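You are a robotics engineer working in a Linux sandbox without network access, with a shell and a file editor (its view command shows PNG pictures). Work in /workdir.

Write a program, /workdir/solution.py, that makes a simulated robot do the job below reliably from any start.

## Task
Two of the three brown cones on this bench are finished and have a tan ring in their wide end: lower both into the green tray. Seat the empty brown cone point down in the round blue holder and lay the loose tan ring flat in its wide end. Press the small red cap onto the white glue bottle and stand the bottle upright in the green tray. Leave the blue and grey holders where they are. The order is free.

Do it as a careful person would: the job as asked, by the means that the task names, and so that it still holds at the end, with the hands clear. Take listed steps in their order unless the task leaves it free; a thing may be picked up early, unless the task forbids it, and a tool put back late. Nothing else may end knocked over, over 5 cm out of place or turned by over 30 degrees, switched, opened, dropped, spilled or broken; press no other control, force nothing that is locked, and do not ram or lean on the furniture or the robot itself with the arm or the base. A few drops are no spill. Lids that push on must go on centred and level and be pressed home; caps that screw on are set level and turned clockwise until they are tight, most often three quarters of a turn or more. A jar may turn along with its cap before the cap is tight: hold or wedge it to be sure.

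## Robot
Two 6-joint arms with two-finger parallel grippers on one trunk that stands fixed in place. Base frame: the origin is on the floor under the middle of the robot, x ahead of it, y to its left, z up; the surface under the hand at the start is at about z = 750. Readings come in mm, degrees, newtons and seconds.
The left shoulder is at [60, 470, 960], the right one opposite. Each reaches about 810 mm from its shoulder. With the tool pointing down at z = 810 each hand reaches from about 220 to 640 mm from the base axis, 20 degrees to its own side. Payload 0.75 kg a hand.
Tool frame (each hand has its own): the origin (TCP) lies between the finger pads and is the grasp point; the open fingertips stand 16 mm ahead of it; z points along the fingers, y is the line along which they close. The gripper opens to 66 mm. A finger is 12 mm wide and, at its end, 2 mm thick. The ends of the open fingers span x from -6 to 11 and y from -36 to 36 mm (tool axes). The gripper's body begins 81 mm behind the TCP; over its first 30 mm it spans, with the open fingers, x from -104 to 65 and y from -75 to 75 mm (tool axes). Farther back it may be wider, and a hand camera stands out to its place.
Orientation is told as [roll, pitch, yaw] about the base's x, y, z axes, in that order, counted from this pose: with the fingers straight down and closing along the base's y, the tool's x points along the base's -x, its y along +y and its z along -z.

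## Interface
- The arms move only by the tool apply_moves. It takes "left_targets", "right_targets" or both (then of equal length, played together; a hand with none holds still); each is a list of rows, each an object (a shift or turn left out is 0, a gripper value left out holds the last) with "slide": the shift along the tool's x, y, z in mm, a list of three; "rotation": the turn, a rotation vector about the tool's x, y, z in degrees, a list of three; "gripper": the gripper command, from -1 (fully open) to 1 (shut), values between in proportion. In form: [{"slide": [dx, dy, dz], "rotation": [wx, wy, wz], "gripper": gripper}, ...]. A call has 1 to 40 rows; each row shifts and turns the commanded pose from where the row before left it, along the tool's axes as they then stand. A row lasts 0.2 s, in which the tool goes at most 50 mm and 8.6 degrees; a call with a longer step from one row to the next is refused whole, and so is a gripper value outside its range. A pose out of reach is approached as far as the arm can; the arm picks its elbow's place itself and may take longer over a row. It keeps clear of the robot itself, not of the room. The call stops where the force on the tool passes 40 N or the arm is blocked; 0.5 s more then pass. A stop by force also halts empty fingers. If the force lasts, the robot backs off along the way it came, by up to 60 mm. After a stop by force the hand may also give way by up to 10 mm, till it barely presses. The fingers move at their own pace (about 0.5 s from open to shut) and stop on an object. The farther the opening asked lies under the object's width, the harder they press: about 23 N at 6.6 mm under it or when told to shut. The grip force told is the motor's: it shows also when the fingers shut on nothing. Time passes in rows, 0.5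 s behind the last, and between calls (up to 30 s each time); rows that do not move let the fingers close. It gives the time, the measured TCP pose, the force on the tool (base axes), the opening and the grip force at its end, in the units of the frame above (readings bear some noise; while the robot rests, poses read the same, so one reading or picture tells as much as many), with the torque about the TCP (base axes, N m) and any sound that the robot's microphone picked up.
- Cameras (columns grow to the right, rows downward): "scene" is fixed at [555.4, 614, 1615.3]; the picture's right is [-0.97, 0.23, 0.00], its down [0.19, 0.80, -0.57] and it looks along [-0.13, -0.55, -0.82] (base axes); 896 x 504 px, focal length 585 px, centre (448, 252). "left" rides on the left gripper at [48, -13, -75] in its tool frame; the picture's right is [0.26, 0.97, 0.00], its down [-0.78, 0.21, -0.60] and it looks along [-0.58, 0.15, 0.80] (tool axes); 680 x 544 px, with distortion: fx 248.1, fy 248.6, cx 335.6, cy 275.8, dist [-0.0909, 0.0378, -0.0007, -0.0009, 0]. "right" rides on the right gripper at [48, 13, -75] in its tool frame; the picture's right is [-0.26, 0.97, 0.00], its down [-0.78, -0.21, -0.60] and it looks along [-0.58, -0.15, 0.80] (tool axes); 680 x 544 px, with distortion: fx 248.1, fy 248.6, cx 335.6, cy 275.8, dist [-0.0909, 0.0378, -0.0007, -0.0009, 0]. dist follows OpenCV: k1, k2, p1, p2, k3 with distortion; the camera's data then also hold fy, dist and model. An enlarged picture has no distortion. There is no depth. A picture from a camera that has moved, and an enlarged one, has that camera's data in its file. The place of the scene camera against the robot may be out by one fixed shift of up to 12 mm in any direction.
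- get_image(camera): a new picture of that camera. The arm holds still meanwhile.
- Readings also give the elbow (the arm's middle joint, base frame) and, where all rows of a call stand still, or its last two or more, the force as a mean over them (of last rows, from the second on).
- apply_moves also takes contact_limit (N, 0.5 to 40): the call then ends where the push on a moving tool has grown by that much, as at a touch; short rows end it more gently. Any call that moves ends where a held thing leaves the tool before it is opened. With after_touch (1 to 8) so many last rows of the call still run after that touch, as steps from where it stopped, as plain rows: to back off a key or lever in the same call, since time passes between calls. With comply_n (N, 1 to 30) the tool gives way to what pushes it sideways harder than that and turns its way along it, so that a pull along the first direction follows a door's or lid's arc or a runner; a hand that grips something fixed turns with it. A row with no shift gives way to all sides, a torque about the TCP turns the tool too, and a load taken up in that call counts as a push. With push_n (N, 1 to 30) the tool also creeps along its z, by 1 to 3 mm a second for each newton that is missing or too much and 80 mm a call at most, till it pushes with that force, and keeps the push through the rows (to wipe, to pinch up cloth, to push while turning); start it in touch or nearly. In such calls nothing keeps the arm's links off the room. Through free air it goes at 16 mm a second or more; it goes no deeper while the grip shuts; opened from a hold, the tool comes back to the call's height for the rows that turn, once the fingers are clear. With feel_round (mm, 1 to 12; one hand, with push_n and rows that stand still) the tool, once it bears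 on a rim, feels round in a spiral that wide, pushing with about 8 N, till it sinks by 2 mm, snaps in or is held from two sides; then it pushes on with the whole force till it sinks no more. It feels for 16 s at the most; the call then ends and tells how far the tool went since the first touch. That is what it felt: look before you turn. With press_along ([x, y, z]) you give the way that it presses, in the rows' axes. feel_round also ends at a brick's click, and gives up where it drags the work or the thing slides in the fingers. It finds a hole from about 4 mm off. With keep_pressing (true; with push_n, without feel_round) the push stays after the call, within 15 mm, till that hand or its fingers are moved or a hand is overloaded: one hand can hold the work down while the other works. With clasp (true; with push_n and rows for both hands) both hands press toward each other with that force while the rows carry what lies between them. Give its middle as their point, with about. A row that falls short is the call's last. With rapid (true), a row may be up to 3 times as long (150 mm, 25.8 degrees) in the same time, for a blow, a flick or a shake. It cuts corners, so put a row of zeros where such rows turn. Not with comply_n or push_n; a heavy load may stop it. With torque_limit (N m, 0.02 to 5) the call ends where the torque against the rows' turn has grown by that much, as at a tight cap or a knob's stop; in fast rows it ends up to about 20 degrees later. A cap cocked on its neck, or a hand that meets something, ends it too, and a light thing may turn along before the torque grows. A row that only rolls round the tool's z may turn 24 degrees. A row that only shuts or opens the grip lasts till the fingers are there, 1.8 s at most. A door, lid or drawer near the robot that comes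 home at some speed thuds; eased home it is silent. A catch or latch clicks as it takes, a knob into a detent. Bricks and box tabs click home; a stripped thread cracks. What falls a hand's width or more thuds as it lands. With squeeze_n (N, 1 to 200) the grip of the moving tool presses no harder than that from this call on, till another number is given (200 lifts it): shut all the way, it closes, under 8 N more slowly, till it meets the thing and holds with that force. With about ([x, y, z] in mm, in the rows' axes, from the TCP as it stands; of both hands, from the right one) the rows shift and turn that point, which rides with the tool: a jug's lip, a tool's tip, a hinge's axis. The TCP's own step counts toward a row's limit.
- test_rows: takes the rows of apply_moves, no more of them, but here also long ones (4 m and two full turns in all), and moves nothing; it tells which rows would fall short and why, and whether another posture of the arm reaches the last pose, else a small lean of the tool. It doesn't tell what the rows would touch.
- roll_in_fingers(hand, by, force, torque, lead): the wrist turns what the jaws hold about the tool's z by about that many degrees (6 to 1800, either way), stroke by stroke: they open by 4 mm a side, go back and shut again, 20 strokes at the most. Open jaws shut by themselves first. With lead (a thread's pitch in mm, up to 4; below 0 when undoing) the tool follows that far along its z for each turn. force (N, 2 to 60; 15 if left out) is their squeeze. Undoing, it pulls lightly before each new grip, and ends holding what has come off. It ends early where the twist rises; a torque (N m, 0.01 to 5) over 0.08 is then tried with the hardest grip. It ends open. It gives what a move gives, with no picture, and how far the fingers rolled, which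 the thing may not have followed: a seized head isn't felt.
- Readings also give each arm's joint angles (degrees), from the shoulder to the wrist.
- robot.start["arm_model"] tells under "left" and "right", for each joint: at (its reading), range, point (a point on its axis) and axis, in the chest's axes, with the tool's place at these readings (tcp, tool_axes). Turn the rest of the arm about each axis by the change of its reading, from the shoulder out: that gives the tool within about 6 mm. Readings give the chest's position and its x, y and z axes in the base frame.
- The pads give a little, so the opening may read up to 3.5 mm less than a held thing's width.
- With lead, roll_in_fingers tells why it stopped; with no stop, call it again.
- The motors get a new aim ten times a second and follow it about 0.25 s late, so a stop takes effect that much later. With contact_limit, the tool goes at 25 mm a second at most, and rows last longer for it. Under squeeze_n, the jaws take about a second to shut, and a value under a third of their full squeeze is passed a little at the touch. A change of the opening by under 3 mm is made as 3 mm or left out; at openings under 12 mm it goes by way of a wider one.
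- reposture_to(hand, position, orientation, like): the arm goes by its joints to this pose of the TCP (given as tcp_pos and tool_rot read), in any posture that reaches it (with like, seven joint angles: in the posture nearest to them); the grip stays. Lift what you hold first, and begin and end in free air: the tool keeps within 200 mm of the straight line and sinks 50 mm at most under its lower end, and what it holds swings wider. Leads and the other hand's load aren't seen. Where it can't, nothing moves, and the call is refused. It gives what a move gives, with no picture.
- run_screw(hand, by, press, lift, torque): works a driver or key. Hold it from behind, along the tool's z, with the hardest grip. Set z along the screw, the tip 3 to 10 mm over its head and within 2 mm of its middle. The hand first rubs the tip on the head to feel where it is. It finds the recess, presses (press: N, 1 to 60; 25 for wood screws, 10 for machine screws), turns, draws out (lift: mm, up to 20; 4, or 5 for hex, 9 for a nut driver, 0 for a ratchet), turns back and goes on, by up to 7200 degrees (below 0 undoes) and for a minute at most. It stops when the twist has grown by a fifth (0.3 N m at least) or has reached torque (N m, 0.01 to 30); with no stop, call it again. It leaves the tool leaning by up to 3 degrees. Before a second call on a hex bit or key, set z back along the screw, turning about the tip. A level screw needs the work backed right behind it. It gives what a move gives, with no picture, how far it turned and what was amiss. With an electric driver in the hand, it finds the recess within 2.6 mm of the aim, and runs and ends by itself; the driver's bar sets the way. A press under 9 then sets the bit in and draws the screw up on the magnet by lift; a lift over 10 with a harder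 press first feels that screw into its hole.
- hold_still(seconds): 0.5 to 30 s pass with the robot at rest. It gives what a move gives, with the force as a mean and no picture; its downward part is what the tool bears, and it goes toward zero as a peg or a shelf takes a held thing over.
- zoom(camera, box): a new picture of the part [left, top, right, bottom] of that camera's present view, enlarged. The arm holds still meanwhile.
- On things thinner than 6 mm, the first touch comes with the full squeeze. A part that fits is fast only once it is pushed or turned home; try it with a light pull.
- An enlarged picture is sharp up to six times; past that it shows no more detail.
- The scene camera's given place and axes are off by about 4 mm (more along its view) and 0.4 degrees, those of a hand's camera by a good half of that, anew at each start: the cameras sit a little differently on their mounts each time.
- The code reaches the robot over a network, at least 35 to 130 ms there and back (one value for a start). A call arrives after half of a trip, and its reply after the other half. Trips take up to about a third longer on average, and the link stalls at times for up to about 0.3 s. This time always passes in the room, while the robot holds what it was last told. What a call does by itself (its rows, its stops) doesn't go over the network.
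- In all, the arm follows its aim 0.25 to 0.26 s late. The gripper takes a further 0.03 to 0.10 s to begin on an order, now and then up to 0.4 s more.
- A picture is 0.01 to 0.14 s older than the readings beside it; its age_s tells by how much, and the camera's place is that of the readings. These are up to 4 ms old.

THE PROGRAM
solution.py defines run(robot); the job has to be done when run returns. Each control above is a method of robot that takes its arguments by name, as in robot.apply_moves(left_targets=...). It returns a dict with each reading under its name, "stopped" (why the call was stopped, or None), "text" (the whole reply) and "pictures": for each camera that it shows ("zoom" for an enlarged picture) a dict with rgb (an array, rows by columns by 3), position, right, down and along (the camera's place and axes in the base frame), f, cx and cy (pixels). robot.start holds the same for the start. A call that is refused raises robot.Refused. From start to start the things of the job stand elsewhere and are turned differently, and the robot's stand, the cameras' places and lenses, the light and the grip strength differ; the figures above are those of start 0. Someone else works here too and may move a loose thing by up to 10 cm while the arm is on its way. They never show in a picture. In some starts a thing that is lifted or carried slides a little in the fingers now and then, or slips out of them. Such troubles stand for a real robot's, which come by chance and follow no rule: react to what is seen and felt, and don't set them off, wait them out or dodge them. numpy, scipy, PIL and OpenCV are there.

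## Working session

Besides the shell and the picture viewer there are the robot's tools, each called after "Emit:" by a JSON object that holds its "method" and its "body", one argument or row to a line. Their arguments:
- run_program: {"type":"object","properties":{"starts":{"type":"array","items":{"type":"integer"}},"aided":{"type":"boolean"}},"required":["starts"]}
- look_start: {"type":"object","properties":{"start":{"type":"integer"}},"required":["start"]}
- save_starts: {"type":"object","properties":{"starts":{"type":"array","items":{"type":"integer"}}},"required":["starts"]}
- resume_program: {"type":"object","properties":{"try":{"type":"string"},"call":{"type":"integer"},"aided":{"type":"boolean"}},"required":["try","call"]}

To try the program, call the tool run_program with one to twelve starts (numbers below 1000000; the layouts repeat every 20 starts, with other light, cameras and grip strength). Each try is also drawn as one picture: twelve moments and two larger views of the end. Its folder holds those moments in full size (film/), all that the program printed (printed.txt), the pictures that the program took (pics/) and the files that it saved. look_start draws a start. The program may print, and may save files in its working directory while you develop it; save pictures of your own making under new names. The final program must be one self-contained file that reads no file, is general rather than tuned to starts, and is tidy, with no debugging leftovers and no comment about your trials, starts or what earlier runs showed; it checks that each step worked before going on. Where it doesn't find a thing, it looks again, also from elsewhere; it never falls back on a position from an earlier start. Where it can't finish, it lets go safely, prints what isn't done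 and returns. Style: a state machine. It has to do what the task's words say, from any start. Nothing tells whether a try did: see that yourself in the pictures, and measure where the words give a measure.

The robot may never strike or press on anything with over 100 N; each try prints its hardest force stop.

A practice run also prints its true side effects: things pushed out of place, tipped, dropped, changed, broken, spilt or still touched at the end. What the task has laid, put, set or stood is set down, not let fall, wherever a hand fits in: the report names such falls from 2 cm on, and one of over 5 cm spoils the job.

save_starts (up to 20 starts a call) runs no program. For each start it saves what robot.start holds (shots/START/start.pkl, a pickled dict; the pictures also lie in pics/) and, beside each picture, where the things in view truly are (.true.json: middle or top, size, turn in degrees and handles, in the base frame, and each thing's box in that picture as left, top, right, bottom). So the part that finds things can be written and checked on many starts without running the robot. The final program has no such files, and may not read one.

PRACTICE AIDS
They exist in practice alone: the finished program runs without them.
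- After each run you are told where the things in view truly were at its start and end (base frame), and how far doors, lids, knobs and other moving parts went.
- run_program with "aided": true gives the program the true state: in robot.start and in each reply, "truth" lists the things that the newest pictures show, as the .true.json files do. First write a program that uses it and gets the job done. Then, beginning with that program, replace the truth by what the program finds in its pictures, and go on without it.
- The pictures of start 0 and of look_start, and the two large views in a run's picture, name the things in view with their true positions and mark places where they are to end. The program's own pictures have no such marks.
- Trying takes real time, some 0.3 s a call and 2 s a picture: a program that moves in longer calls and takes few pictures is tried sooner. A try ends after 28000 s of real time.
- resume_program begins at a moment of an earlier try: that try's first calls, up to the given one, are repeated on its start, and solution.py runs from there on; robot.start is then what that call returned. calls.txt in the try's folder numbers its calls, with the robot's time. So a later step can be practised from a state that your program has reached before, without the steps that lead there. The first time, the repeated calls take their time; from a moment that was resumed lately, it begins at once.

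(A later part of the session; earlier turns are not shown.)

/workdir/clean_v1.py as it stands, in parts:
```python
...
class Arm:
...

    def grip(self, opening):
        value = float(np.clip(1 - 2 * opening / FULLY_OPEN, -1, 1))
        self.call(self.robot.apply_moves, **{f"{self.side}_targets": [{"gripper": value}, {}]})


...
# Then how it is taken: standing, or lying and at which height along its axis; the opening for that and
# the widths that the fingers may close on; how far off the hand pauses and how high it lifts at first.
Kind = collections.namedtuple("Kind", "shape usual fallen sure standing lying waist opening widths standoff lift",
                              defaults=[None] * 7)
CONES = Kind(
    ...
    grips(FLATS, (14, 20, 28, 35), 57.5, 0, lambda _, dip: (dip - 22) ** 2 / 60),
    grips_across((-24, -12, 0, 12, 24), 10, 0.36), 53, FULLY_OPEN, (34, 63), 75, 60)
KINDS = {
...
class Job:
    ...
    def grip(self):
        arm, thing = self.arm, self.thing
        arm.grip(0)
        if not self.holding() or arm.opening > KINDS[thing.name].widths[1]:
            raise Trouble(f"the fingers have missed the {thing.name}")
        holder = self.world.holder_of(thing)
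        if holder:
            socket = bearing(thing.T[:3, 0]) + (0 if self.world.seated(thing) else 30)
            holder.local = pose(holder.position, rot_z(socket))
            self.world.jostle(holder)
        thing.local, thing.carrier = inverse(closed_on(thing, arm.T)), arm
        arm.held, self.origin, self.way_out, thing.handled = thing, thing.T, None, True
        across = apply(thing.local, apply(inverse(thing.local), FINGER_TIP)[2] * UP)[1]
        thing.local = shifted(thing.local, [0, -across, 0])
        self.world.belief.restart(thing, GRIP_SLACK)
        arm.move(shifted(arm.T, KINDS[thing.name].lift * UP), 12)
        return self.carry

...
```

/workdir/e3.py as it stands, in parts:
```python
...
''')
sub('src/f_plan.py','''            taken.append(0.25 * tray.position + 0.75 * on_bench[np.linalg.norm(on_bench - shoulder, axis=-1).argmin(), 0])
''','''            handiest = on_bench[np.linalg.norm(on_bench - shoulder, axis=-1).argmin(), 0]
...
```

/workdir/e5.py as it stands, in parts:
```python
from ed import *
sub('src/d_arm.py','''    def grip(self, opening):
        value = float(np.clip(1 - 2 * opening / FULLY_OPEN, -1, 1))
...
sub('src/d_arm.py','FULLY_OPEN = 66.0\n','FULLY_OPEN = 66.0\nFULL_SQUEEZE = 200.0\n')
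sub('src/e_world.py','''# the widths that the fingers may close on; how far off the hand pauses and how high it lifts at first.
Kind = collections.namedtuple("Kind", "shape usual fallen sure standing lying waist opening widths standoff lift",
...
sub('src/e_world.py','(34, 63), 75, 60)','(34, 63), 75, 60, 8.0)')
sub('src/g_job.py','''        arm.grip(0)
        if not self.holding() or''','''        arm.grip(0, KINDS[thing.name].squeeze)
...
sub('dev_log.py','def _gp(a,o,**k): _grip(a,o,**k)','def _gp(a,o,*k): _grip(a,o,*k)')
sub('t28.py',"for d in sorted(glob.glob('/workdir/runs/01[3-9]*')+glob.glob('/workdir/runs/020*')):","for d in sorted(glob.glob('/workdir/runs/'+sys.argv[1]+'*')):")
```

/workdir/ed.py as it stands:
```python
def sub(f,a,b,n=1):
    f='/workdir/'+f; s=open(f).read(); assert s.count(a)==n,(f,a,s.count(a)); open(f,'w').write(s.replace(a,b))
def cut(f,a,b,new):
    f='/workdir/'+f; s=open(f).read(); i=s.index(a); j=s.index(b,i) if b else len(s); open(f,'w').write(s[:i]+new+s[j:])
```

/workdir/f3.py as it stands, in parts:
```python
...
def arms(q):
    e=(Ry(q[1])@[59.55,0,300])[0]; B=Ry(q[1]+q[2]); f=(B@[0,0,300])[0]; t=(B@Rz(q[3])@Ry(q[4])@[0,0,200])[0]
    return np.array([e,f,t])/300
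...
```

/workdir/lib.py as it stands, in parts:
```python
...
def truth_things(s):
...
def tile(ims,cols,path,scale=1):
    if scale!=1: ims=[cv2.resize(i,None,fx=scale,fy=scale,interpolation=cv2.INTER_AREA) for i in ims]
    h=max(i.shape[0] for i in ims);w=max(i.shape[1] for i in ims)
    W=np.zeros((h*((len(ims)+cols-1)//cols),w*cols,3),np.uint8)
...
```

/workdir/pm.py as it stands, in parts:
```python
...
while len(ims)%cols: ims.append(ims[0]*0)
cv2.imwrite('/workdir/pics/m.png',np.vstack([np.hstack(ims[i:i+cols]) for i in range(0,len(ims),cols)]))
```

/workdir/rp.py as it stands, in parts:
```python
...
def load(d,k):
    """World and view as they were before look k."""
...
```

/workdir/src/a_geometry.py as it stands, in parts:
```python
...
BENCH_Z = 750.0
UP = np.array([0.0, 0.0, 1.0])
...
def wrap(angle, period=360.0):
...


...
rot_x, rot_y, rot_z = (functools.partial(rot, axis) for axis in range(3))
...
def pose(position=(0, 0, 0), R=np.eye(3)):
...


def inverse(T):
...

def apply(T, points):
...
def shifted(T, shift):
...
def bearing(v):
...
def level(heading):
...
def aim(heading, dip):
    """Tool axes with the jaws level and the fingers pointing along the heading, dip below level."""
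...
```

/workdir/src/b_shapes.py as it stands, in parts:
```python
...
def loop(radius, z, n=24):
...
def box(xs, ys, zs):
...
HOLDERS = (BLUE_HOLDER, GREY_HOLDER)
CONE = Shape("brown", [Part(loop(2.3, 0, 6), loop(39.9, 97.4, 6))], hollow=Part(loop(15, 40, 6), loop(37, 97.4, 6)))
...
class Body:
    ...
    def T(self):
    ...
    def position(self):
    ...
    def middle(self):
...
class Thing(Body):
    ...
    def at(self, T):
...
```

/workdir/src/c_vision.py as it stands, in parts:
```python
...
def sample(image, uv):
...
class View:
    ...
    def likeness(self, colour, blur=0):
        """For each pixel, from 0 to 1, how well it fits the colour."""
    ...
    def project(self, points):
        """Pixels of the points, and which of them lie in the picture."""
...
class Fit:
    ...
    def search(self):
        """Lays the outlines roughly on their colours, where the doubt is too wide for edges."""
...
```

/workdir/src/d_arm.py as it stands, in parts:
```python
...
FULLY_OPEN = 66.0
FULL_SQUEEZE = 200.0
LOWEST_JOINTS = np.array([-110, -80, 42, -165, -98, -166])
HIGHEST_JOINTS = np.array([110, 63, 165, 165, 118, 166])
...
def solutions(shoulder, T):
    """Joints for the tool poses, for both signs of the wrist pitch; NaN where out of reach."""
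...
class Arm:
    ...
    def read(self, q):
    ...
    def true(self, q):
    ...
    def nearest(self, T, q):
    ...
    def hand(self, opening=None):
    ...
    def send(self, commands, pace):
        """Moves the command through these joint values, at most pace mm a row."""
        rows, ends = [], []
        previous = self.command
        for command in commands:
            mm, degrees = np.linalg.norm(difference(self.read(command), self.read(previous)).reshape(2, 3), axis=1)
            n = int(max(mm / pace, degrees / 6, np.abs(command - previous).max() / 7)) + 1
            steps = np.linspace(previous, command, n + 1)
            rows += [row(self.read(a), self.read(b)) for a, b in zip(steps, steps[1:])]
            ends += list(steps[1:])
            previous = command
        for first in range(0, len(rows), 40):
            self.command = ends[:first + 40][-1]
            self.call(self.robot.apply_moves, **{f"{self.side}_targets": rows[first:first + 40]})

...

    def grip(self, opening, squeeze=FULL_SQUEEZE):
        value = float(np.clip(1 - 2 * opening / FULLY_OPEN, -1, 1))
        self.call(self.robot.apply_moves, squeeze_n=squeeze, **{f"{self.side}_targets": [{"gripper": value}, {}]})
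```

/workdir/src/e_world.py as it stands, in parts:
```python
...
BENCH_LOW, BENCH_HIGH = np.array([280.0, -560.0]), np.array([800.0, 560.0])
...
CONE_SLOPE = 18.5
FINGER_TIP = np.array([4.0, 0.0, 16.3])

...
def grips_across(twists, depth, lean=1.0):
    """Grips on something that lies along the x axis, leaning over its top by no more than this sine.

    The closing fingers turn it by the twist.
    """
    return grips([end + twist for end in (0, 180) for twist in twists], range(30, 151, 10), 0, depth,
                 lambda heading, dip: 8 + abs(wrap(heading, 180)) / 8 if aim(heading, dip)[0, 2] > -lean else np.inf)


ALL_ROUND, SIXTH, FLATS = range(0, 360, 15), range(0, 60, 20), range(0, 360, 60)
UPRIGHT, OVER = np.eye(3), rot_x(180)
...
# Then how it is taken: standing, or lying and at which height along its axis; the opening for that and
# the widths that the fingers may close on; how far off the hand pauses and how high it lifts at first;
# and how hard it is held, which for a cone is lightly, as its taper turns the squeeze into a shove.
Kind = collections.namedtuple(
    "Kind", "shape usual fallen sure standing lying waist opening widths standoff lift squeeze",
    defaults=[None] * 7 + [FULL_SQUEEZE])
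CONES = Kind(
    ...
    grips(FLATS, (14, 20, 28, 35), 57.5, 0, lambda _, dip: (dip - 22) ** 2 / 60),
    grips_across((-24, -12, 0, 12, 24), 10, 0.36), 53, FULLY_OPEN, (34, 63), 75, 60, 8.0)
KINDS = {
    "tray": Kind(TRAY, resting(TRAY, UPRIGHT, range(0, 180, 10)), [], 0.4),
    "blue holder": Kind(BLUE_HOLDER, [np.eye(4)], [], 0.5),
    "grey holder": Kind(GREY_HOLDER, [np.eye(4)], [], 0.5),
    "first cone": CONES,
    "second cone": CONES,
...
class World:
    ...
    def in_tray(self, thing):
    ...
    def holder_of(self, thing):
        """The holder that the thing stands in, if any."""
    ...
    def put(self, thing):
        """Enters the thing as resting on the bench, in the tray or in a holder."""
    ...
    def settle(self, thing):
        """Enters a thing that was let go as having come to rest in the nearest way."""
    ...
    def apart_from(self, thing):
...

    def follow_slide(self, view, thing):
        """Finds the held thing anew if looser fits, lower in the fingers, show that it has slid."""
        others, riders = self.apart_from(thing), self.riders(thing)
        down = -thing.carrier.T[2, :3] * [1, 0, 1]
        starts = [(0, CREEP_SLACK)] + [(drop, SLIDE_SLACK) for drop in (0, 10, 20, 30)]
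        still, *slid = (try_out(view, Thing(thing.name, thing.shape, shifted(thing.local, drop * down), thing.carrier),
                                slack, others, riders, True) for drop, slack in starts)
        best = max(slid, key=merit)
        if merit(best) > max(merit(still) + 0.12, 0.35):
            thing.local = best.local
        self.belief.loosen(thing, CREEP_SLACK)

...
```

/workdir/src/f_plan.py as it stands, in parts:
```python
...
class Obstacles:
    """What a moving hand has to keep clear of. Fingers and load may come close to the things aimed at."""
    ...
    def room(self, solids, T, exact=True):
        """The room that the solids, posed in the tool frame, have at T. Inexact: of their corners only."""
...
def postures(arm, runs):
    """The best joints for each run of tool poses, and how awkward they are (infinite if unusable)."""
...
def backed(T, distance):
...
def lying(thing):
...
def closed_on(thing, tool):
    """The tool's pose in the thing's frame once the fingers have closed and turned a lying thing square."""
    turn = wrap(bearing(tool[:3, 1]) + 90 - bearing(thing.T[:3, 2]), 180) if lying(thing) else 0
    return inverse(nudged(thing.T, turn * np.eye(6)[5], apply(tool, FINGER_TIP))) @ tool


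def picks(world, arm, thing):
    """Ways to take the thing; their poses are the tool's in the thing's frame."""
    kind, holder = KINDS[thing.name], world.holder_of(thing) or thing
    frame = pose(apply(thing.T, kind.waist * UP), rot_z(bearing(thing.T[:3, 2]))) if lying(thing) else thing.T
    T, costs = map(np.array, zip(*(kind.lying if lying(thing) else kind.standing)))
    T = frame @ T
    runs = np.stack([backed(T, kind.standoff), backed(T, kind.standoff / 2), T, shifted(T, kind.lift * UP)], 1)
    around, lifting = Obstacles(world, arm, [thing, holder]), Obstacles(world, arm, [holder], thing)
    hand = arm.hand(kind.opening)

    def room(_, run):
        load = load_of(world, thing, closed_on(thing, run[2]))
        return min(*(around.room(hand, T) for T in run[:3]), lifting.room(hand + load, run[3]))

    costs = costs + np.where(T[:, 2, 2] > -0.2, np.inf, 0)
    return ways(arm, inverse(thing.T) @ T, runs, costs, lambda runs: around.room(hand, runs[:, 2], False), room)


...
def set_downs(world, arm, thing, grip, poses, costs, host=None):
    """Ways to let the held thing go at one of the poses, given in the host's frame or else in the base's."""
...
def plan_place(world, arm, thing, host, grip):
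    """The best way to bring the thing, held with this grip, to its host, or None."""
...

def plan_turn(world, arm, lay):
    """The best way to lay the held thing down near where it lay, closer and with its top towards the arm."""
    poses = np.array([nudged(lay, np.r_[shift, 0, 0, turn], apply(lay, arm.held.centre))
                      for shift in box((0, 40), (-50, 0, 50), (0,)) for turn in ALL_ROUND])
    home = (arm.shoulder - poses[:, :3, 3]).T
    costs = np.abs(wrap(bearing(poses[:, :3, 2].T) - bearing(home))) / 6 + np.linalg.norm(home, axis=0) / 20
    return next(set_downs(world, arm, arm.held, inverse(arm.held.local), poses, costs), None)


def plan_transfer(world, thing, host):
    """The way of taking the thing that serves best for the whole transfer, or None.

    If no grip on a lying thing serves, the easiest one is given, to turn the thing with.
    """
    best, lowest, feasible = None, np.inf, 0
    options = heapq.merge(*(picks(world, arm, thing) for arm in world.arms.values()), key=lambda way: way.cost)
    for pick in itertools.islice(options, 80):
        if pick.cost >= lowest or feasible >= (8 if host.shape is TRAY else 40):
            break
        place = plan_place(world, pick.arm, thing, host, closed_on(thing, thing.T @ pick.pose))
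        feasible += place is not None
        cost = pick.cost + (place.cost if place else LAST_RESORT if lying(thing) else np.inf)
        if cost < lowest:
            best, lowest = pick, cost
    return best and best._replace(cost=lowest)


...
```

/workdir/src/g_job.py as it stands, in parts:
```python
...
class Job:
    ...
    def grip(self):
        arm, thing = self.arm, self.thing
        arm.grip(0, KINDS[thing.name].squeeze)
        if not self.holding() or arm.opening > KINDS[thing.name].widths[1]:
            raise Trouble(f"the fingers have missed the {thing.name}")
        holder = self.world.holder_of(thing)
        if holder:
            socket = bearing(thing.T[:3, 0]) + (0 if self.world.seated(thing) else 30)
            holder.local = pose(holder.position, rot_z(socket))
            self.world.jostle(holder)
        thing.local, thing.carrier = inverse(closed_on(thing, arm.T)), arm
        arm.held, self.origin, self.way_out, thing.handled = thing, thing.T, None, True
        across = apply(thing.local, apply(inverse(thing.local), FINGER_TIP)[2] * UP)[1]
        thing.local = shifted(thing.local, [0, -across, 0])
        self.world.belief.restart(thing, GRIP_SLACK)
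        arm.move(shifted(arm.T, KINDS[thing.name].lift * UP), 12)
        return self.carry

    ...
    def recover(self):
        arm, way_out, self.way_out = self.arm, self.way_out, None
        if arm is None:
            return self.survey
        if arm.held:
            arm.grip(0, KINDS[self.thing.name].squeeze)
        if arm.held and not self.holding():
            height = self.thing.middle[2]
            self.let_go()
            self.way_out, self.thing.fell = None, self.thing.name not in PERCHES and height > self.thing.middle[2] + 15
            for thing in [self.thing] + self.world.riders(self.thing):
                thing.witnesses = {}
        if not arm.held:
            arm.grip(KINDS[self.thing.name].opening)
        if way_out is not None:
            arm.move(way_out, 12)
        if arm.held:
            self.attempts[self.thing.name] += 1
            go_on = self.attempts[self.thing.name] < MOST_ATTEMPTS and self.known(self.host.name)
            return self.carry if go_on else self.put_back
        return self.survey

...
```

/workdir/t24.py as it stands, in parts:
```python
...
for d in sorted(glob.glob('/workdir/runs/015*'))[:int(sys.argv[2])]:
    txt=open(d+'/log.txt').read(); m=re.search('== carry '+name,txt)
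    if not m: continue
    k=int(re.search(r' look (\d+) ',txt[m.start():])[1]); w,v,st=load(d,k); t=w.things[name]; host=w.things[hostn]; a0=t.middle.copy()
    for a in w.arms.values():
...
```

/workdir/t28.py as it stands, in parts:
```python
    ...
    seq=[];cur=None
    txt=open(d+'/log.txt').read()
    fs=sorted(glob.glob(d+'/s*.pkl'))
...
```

```bash
cd /workdir && python - <<'E'
from ed import *
sub('src/d_arm.py','FULL_SQUEEZE = 200.0\n','')
sub('src/d_arm.py','def grip(self, opening, squeeze=FULL_SQUEEZE):','def grip(self, opening):')
sub('src/d_arm.py','self.robot.apply_moves, squeeze_n=squeeze, **','self.robot.apply_moves, **')
sub('src/e_world.py','''lifts at first;
# and how hard it is held, which for a cone is lightly, as its taper turns the squeeze into a shove.
Kind = collections.namedtuple(
    "Kind", "shape usual fallen sure standing lying waist opening widths standoff lift squeeze",
    defaults=[None] * 7 + [FULL_SQUEEZE])''','''lifts at first.
Kind = collections.namedtuple(
    "Kind", "shape usual fallen sure standing lying waist opening widths standoff lift", defaults=[None] * 7)''')
sub('src/e_world.py','75, 60, 8.0)','75, 60)')
s=open('src/g_job.py').read().replace('arm.grip(0, KINDS[thing.name].squeeze)','arm.grip(0)').replace('arm.grip(0, KINDS[self.thing.name].squeeze)','arm.grip(0)'); open('src/g_job.py','w').write(s)
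E
python build.py && diff solution.py clean_v1.py; cat lib.py; cat build.py; ls runs/022_start33/film | head -20
```

```text
1910 lines
1052,1053c1052,1053
< Kind = collections.namedtuple(
<     "Kind", "shape usual fallen sure standing lying waist opening widths standoff lift", defaults=[None] * 7)
---
> Kind = collections.namedtuple("Kind", "shape usual fallen sure standing lying waist opening widths standoff lift",
>                               defaults=[None] * 7)
import os
os.environ['OPENBLAS_NUM_THREADS']='1'; os.environ['OMP_NUM_THREADS']='1'
import glob,json,pickle,time,sys
for _f in sorted(glob.glob('/workdir/src/[a-y]_*.py')):
    exec(compile(open(_f).read(),_f,'exec'))
np.set_printoptions(precision=2,suppress=True,linewidth=190)
def loadpic(p):
    c=json.load(open(p+'.json')); c['rgb']=np.ascontiguousarray(cv2.imread(p+'.png')[...,::-1]); return c
def draw(view,things,others=(),s=1):
    im=cv2.resize((255*(view.rgb/255.)**0.7).astype(np.uint8),None,fx=s,fy=s,interpolation=cv2.INTER_CUBIC)
    for t in things:
        o=Outline(view,t,list(things)+list(others)+view.blinds)
        if o.count<1: continue
        off,w=o.measure(4)
        for uv,d,ww in zip(o.uv,off,w):
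            col=(0,255,0) if ww>0.4 and abs(d)<1.5 else (255,0,255)
            x,y=np.round((uv+0.5)*s-0.5).astype(int); im[max(y,0):y+2,max(x,0):x+2]=col
    return im
def truth_things(s):
    th={}
    for c in ['scene','left','right']:
        for t in json.load(open(f'/workdir/shots/{s%20}/pics/000_{c}.true.json'))['things']:
            th[(t['name'],tuple(t.get('centre',t.get('top'))))]=t
    out={}; by=[t['top'][1] for t in th.values() if t['name']=='blue cone holder'][0]
    for t in th.values():
        if 'centre' not in t: continue
        n={'finished cone':('cone',CONE),'brown cone':('empty cone',CONE),'green packing tray':('tray',TRAY),'tan ring':('ring',RING),'glue bottle':('bottle',BOTTLE),'glue bottle cap':('cap',CAP)}.get(t['name'])
        if n is None: continue
        T=pose([*t['centre'][:2],t['foot_top_z'][0]],rot_z(t['yaw'])); name=n[0]
        if name=='cone':
            h='blue' if t['centre'][1]==by else 'grey'; name='first cone' if h=='blue' else 'second cone'
            out[h+' holder']=Thing(h+' holder',BLUE_HOLDER if h=='blue' else GREY_HOLDER,pose([*t['centre'][:2],750]))
        out[name]=Thing(name,n[1],T)
    return out
def tile(ims,cols,path,scale=1):
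    if scale!=1: ims=[cv2.resize(i,None,fx=scale,fy=scale,interpolation=cv2.INTER_AREA) for i in ims]
    h=max(i.shape[0] for i in ims);w=max(i.shape[1] for i in ims)
    W=np.zeros((h*((len(ims)+cols-1)//cols),w*cols,3),np.uint8)
    for k,i in enumerate(ims): W[(k//cols)*h:(k//cols)*h+i.shape[0],(k%cols)*w:(k%cols)*w+i.shape[1]]=i
    cv2.imwrite(path,W[...,::-1])
import sys,glob,ast
dev=sys.argv[1:] 
src='\n\n\n'.join(open(f).read().strip('\n') for f in sorted(glob.glob('/workdir/src/[a-y]_*.py')))
src=src.rstrip('\n')+'\n'
if dev:
    src="import os\nos.environ['OPENBLAS_NUM_THREADS']='1'\n"+src+'\n'+open('/workdir/watchdog.txt').read().replace('LIMIT',dev[0])+''.join(open(f).read() for f in dev[1:])
ast.parse(src); open('/workdir/solution.py','w').write(src); print(len(src.split('\n')),'lines')
00_0s.png
01_16s.png
02_53s.png
03_81s.png
04_124s.png
05_149s.png
06_209s.png
07_263s.png
08_376s.png
09_466s.png
10_600s.png
11_628s.png
```

View /workdir/runs/022_start33/a076.jpg

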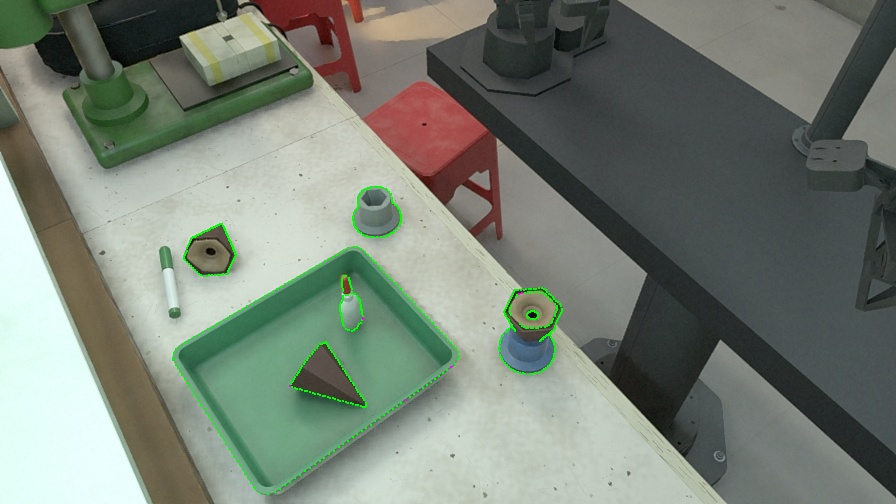

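```bash
cd /workdir && cat dev_fault.py; cat ed.py; nproc; python - <<'E'
from lib import *
for s in range(20):
    t=truth_things(s); print(s,*['%s %s'%(n[:5],t[n].position[:2].round().astype(int)) for n in ('tray','blue holder','grey holder','empty cone','bottle','cap','ring') if n in t],int(bearing(t['tray'].T[:3,0])))
E
```

```text
import os
_START=int(re.search(r'start(\d+)',os.getcwd())[1])
# start number -> (thing, when); tens digit picks the case
_CASES={0:('cap','aim'),1:('cap','lift'),2:('ring','lift'),3:('ring','hover'),4:('first cone','mid'),5:('empty cone','mid'),6:('bottle','lift'),7:('bottle','hover'),8:('empty cone','askew'),9:('ring','off'),10:('cap','hover'),11:('empty cone','lift'),12:('cap','mid'),13:('ring','mid'),14:('bottle','mid'),15:('empty cone','hover')}
_CASE=_CASES.get((_START-1000)//20) if _START>=1000 else None
_DONE=[]
def _drop(job):
    _DONE.append(1); L('FAULT',_CASE); job.arm.grip(KINDS[job.thing.name].opening); job.arm.grip(0); raise Trouble('stopped: slipped (injected)')
def _due(job,when): return _CASE==(job.thing.name,when) and not _DONE
def _inject(name,before):
    f=getattr(Job,name)
    def g(self): before(self); return f(self)
    g.__name__=name; setattr(Job,name,g)
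def _carry(job):
    if _due(job,'lift'): _drop(job)
    if _due(job,'mid'):
        a=job.arm; spots=[job.thing.middle*[1,1,0]+r*level(h) for r in (70,100,130) for h in range(0,360,30)]
        spots=[s for s in spots if s[0]>370]
        cloud=np.vstack([apply(t.T,t.shape.cloud) for t in job.things.values() if job.thing not in (t,t.carrier)])
        a.move(shifted(a.T,(930-a.T[2,3])*UP))
        if job.thing.shape is BOTTLE and _START%2: spots=[job.host.position*[1,1,0]+[x,y,0] for x in (-60,-30) for y in (-60,0,60)]
        for s in sorted(spots,key=lambda s:-min(np.linalg.norm(cloud[:,:2]-s[:2],axis=1).min(),90)+0.05*np.linalg.norm(s[:2]-job.thing.middle[:2])):
            h=bearing(s-a.shoulder)+(_START*37)%90-45; dip={CONE:85,RING:70}.get(job.thing.shape,30)
            T=pose(s+900*UP,aim(h,dip)); q,c=postures(a,np.array([[T,shifted(T,-60*UP)]]))
            if c[0]<np.inf: break
        travel(job.world,a,q[0,0])
        a.move(shifted(a.T,(800-apply(job.thing.T,job.thing.shape.points)[:,2].min())*UP))
        _drop(job)
def _lower(job):
    if _due(job,'hover'): _drop(job)
    if _due(job,'askew'): _DONE.append(1); job.place=job.place._replace(pose=shifted(job.place.pose,7*UP)@pose(R=rot_z(30-wrap(bearing(job.place.pose[:3,0]),60))))
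    if _due(job,'off'): _DONE.append(1); job.place=job.place._replace(pose=shifted(job.place.pose,np.array([9,7,8])))
_inject('carry',_carry); _inject('lower',_lower)
if _CASE==('cap','aim'):
    _pb0=Arm.probe
    def _pb1(a,T):
        if not _DONE:
            _DONE.append(1); L('FAULT aim'); d=4.5*unit((a.held.position-a.camera.position)*[1,1,0])@rot_z(90*(_START%4))
            a.move(shifted(a.T,d),8,1.0); T=shifted(T,d)
        return _pb0(a,T)
    Arm.probe=_pb1
if _CASE:
    _first={'cap':['first cone','second cone','cap'],'bottle':['first cone','second cone','cap','bottle'],'ring':['first cone','empty cone','ring'],'empty cone':['first cone','empty cone'],'first cone':['first cone']}[_CASE[0]]
    _choose=Job.choose
    def _ch(self):
        for n in STEPS:
            if n not in _first: self.attempts[n]=99
        return _choose(self)
    _ch.__name__='choose'; Job.choose=_ch
def sub(f,a,b,n=1):
    f='/workdir/'+f; s=open(f).read(); assert s.count(a)==n,(f,a,s.count(a)); open(f,'w').write(s.replace(a,b))
def cut(f,a,b,new):
    f='/workdir/'+f; s=open(f).read(); i=s.index(a); j=s.index(b,i) if b else len(s); open(f,'w').write(s[:i]+new+s[j:])
2
0 tray [620  93] blue  [405 243] grey  [450 -97] empty [636 342] bottl [395  -4] cap [ 400 -180] ring [374 381] -90
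1 tray [570  -2] blue  [355 148] grey  [ 400 -192] empty [610 248] bottl [335 -43] cap [350  70] ring [399 305] -90
2 tray [ 590 -100] blue  [375  50] grey  [ 420 -290] empty [661 100] bottl [406 -74] cap [ 400 -180] ring [419 186] -90
3 tray [ 620 -134] blue  [405  16] grey  [ 450 -324] empty [497 139] bottl [ 400 -219] cap [400 -80] ring [384 232] -90
4 tray [ 649 -215] blue  [405 -87] grey  [ 450 -427] empty [568  49] bottl [ 400 -315] cap [ 400 -180] ring [421 118] 178
5 tray [629 -96] blue  [405  17] grey  [ 450 -323] empty [634 114] bottl [ 422 -131] cap [ 400 -180] ring [444 261] 91
6 tray [620 -53] blue  [405  82] grey  [ 450 -258] empty [623 177] bottl [ 384 -118] cap [ 400 -180] ring [422 302] 93
7 tray [ 620 -127] blue  [405  23] grey  [ 450 -317] empty [598 111] bottl [ 424 -154] cap [400 -80] ring [481 235] -90
8 tray [620 -65] blue  [405  85] grey  [ 450 -255] empty [620 152] bottl [392 -78] cap [400  20] ring [496 321] -90
9 tray [620 -92] blue  [405  58] grey  [ 450 -282] empty [634  95] bottl [377 -29] cap [ 400 -130] ring [515 237] -90
10 tray [570  14] blue  [355 164] grey  [ 400 -176] empty [598 223] bottl [346 -66] cap [350  70] ring [425 358] -90
11 tray [570  -3] blue  [355 147] grey  [ 400 -193] empty [543 250] bottl [329 -59] cap [350  70] ring [460 373] -90
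12 tray [570  18] blue  [355 168] grey  [ 400 -172] empty [635 237] bottl [341  -2] cap [350  70] ring [349 270] -90
13 tray [ 667 -147] blue  [405  -9] grey  [ 450 -349] empty [525  48] bottl [ 425 -248] cap [400 -80] ring [390 196] -86
14 tray [570  17] blue  [355 167] grey  [ 400 -173] empty [541 254] bottl [332  17] cap [350  70] ring [327 286] -90
15 tray [ 620 -101] blue  [405  49] grey  [ 450 -291] empty [561  96] bottl [393 -68] cap [ 400 -130] ring [523 227] -90
16 tray [ 620 -102] blue  [405  48] grey  [ 450 -292] empty [589 148] bottl [ 406 -200] cap [ 400 -130] ring [461 285] -90
17 tray [570  16] blue  [355 166] grey  [ 400 -174] empty [630 207] bottl [362 -62] cap [350  70] ring [518 274] -90
18 tray [ 589 -100] blue  [374  50] grey  [ 419 -290] empty [525 157] bottl [ 378 -125] cap [ 400 -180] ring [416 296] -90
19 tray [620 -85] blue  [405  65] grey  [ 450 -275] empty [674 119] bottl [380 -59] cap [ 400 -130] ring [509 225] -90
```

```bash
cd /workdir && cp -r src src_v1 && python - <<'E'
from ed import *
sub('src/e_world.py','''Kind = collections.namedtuple(
    "Kind", "shape usual fallen sure standing lying waist opening widths standoff lift", defaults=[None] * 7)''','''Kind = collections.namedtuple("Kind", "shape usual fallen sure standing lying waist opening widths standoff lift",
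                              defaults=[None] * 7)''')
sub('src/e_world.py','''ALL_ROUND, SIXTH, FLATS =''','''def grips_aslant(roll):
    """Grips on a lying cone, rolled about its axis; shallower and shifted, so that the lower finger stays clear."""
    turn = pose(R=rot_y(-CONE_SLOPE) @ rot_x(roll) @ rot_y(CONE_SLOPE)) @ pose([0, roll / 6, 0])
    return [(turn @ T, cost) for T, cost in grips_across((-12, 0, 12), 10 - abs(roll) / 4, 0.36)]


ALL_ROUND, SIXTH, FLATS =''')
sub('src/e_world.py','''    grips_across((-24, -12, 0, 12, 24), 10, 0.36), 53, FULLY_OPEN, (34, 63), 75, 60)''','''    grips_across((-24, -12, 0, 12, 24), 10, 0.36) + sum(map(grips_aslant, (-30, -18, 18, 30)), []),
    53, FULLY_OPEN, (34, 63), 75, 60)''')
sub('src/f_plan.py','''    turn = wrap(bearing(tool[:3, 1]) + 90 - bearing(thing.T[:3, 2]), 180) if lying(thing) else 0
''','''    axis, across = thing.T[:3, 2], tool[:3, 1]
    turn = np.degrees(np.arctan(axis @ across / (np.cross(axis, UP) @ across))) if lying(thing) else 0
''')
sub('src/f_plan.py','''def picks(world, arm, thing):
    """Ways to take the thing; their poses are the tool's in the thing's frame."""
    kind, holder = KINDS[thing.name], world.holder_of(thing) or thing
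    frame = pose(apply(thing.T, kind.waist * UP), rot_z(bearing(thing.T[:3, 2]))) if lying(thing) else thing.T
    T, costs = map(np.array, zip(*(kind.lying if lying(thing) else kind.standing)))
    T = frame @ T
''','''def grips_on(thing):
    """The tool poses at which the thing may be taken as it rests, and their costs."""
    kind = KINDS[thing.name]
    frame = pose(apply(thing.T, kind.waist * UP), rot_z(bearing(thing.T[:3, 2]))) if lying(thing) else thing.T
    T, costs = map(np.array, zip(*(kind.lying if lying(thing) else kind.standing)))
    return frame @ T, costs


def picks(world, arm, thing):
    """Ways to take the thing; their poses are the tool's in the thing's frame."""
    kind, holder = KINDS[thing.name], world.holder_of(thing) or thing
    T, costs = grips_on(thing)
''')
cut('src/f_plan.py','def plan_turn(','def plan_transfer(','''def plan_relay(world, arm, host, lay, tool):
    """The best way to lay the held thing down for a better grip by either arm, or None.

    It was lying at the pose lay and was taken from there with the tool at this pose.
    """
    thing, lain = arm.held, arm.held.at(lay)
    spots, clutter = world.free_spots(thing)
    turns = pose(R=rot_z(np.array(ALL_ROUND))) @ pose(-lain.middle * [1, 1, 0])
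    moves = shifted(turns, spots[:, None]).reshape(-1, 4, 4)
    moves = shifted(moves, -apply(lay, thing.shape.points)[:, 2].min() * UP)
    ease = np.full(len(moves), 1e-4)
    square = [T for T, cost in zip(*grips_on(lain)) if cost == LYING_COST and abs(T[2, 1]) < 0.01 and T[2, 2] < -0.7]
    for taker, T in itertools.product(world.arms.values(), square):
        if plan_place(world, taker, thing, host, inverse(lay) @ T):
            ease += np.exp(-postures(taker, (moves @ T)[:, None])[1] / 4)
    poses = moves @ tool @ thing.local
    poses = shifted(poses, (BENCH_Z + 2 - apply(poses[0], thing.shape.points)[:, 2].min()) * UP)
    costs = np.repeat(clutter + np.linalg.norm(spots - host.position, axis=1) / 50, len(turns)) - 4 * np.log(ease)
    return next(set_downs(world, arm, thing, inverse(thing.local), poses, costs), None)


''')
sub('src/e_world.py','''lambda heading, dip: 8 + abs(wrap(heading, 180)) / 8 if aim(heading, dip)[0, 2] > -lean else np.inf)''','''lambda heading, dip: LYING_COST + abs(wrap(heading, 180)) / 8 if aim(heading, dip)[0, 2] > -lean
                 else np.inf)''')
sub('src/e_world.py','''FINGER_TIP = np.array''','''LYING_COST = 8.0
FINGER_TIP = np.array''')
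sub('src/e_world.py','''    def follow_slide(self''','''    def free_spots(self, thing):
        """Spots on the bench, no nearer its edge than the holders, and a cost for what is on or beside each."""
        edge = min((t.position[0] for t in self.things.values() if t.shape in HOLDERS), default=BENCH_LOW[0] + 120)
        spots = box(edge + np.arange(15, 250, 35), range(-420, 421, 35), (BENCH_Z,))
        others = np.vstack([apply(t.T, t.shape.cloud) for t in self.apart_from(thing)])
        gaps = cKDTree(others[:, :2]).query(spots[:, :2])[0]
        uv = self.overview.project(spots[:, None] + np.vstack([loop(radius, 0) for radius in (15, 35, 55)]))[0]
        covered = (sample(self.overview.likeness("bench"), uv) < 0.3).mean(1)
        return spots[gaps > 45], (0.2 * np.maximum(85 - gaps, 0) + 60 * np.minimum(covered, 0.25))[gaps > 45]

    def follow_slide(self''')
E
cat > t30.py <<'E'
# offline chain: fall -> (relay)* -> place
from rp import *
import re
name=sys.argv[1]; hostn={'bottle':'tray','cap':'bottle','empty cone':'blue holder','ring':'empty cone'}.get(name,'tray')
rng=np.random.default_rng(int(sys.argv[3]) if len(sys.argv)>3 else 1); res=[]; t0=time.time(); worst=0
def parkall(w):
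    for a in w.arms.values():
        a.held=None; a.q=solutions(a.shoulder,pose(a.shoulder + 265 * level(-60 * a.outward) + 90 * UP, aim(-60 * a.outward, 85)))[0]; a.T=a.true(a.q); a.opening=66
def chain(w,t,host):
    global worst
    for n in range(4):
        t1=time.time(); way=plan_transfer(w,t,host); worst=max(worst,time.time()-t1)
        if not way: return '.' if n==0 else 'x'
        tool=t.T@way.pose; g=closed_on(t,tool)
        if plan_place(w,way.arm,t,host,g): return str(n)
        t.local,t.carrier=inverse(g),way.arm; a=way.arm; a.held=t; a.q=a.nearest(tool,way.q); a.T=a.true(a.q); lay=t.T
        t1=time.time(); r=plan_relay(w,a,host,lay,a.T); worst=max(worst,time.time()-t1)
        parkall(w); t.carrier=None
        if r is None: return 'r'
        t.local=r.pose; w.settle(t)
    return 'l'
for d in sorted(glob.glob('/workdir/runs/020*'))[:int(sys.argv[2])]:
    txt=open(d+'/log.txt').read(); m=re.search('== carry '+name,txt)
    if not m: continue
    k=int(re.search(r' look (\d+) ',txt[m.start():])[1]); w,v,st=load(d,k); t=w.things[name]; host=w.things[hostn]; a0=t.middle.copy()
    w.overview=load(d,1)[1]; parkall(w)
    cloud=cKDTree(np.vstack([apply(o.T,o.shape.cloud) for o in w.apart_from(t)])); edge=w.things['blue holder'].position[0]-50
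    line=''; n=0
    while n<6:
        p=a0+(host.position-a0)*rng.random()+rng.normal(size=3)*(35 if n%2 else 130 if t.shape is CONE else 60); rest=KINDS[name].fallen[rng.integers(24)]
        t.carrier=None; t.local=shifted(rest,[p[0],p[1],750]); 
        if cloud.query(apply(t.T,t.shape.cloud))[0].min()<3 or p[0]<edge+15 or p[0]>edge+400 or w.holder_of(t): continue
        w.put(t); it=w.in_tray(t); h=bearing(t.T[:3,2]); c=chain(w,t,host); n+=1
        res.append((it,c.isdigit(),c=='0')); line+=('T' if it else 'B')+c+('' if c.isdigit() else '(%d,%d,%d)'%(p[0],p[1],h))+' '
    print(d[-7:],line,flush=True)
r=np.array(res); print(name,"bench",r[~r[:,0],1:].mean(0),'tray',r[r[:,0],1:].mean(0),r[:,0].mean(),'time',time.time()-t0,'worst',worst)
E
(timeout 550 python t30.py "second cone" 12 > /tmp/o1 2>&1) & (timeout 550 python t30.py "empty cone" 12 >/tmp/o2 2>&1); wait; cat /tmp/o1 /tmp/o2 | grep -v "Warn\|ret = \|r=np"
```

```text
start30 T0 T.(598,-5,-150) B0 T0 B0 T0 
start31 B0 T0 B0 T0 B0 B0 
start32 B0 T.(546,-50,180) B0 T0 B0 T0 
start33 B0 T0 B0 T0 B.(590,21,29) B0 
start34 B0 T0 T.(637,12,-165) T0 T.(624,13,14) T0 
start35 B0 T0 B0 T0 B0 T0 
start36 B0 T0 B0 T0 B0 T0 
start37 B0 B0 B0 T.(585,-25,29) B0 T0 
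start40 T.(608,44,165) T.(642,64,-105) B0 T.(610,28,29) Bl(454,-175,-135) T.(564,69,-75) 
start41 T.(611,-59,105) B0 B0 T0 B0 T0 
start42 B0 T0 B0 T0 B0 T0 
start43 B0 T0 B.(591,67,75) T0 B.(641,38,59) T0 
second cone bench [0.89 0.89] tray [0.73 0.73] 0.5138888888888888 time 192.90157461166382 worst 6.868062496185303
start30 B0 B0 B0 B0 B0 B0 
start31 B0 B0 B0 B0 B0 B0 
start32 B0 B0 B0 B0 B0 B0 
start33 B1 B0 B0 B0 B0 B0 
start34 B0 B0 B0 B0 B0 B0 
start35 B0 B0 B0 B0 B0 B0 
start36 B0 B0 B0 B0 B1 B0 
start37 B0 B0 B0 B0 B0 B0 
start40 B0 B0 B0 B0 B0 B0 
start41 B0 B0 B0 B0 B0 B0 
start42 B0 B0 B.(689,-271,-165) B0 B0 B0 
start43 B0 B0 B0 B0 B0 B0 
empty cone bench [0.99 0.96] tray [nan nan] 0.0 time 19.20755696296692 worst 0.7525339126586914
```

```bash
cd /workdir && cat > t31.py <<'E'
from rp import *
import re
name=sys.argv[1]
cases=[(int(a),*map(float,b.split(','))) for a,b in (x.split(':') for x in sys.argv[2:])]
ims=[]
for s,x,y,h in cases:
    d='/workdir/runs/020_start%d'%s; txt=open(d+'/log.txt').read(); m=re.search('== carry '+name,txt)
    k=int(re.search(r' look (\d+) ',txt[m.start():])[1]); w,v,st=load(d,k); t=w.things[name]
    for a in w.arms.values():
        a.held=None; a.q=solutions(a.shoulder,pose(a.shoulder + 265 * level(-60 * a.outward) + 90 * UP, aim(-60 * a.outward, 85)))[0]; a.T=a.true(a.q); a.opening=66
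    rest=max(KINDS[name].fallen[:24],key=lambda r:r[:3,2]@level(h)); t.carrier=None; t.local=shifted(rest,[x,y,750]); w.put(t)
    im=np.full((300,450,3),255,np.uint8)
    for o in w.things.values():
        P=apply(o.T,o.shape.cloud)
        for p in P: cv2.circle(im,(int(225-p[1]/2),int(420-p[0]/2)),0,(255,0,0) if o is t else (0,0,0))
    info=[]
    for a in w.arms.values():
        T,c=grips_on(t); kind=KINDS[name]
        runs=np.stack([backed(T, kind.standoff), backed(T, kind.standoff / 2), T, shifted(T, kind.lift * UP)], 1)
        q,aw=postures(a,runs); ok=(aw+c)<np.inf
        around=Obstacles(w,a,[t]); hand=a.hand(66)
        rooms=[min(around.room(hand,X) for X in r[:3]) for r in runs[ok]]
        info.append('%s n%d room %.0f picks %d'%(a.side[0],ok.sum(),max(rooms,default=-99),len(list(picks(w,a,t)))))
    cv2.putText(im,'%d '%s+' '.join(info),(3,290),0,0.42,(0,0,255)); ims.append(im)
tile(ims,4,'pics/m.png')
E
python t31.py "second cone" 30:598,-5,-150 32:546,-50,180 33:590,21,29 34:637,12,-165 34:624,13,14 37:585,-25,29 40:608,44,165 40:642,64,-105 40:610,28,29 40:454,-175,-135 40:564,69,-75 41:611,-59,105 43:591,67,75 43:641,38,59
```

```text
(no output)
```

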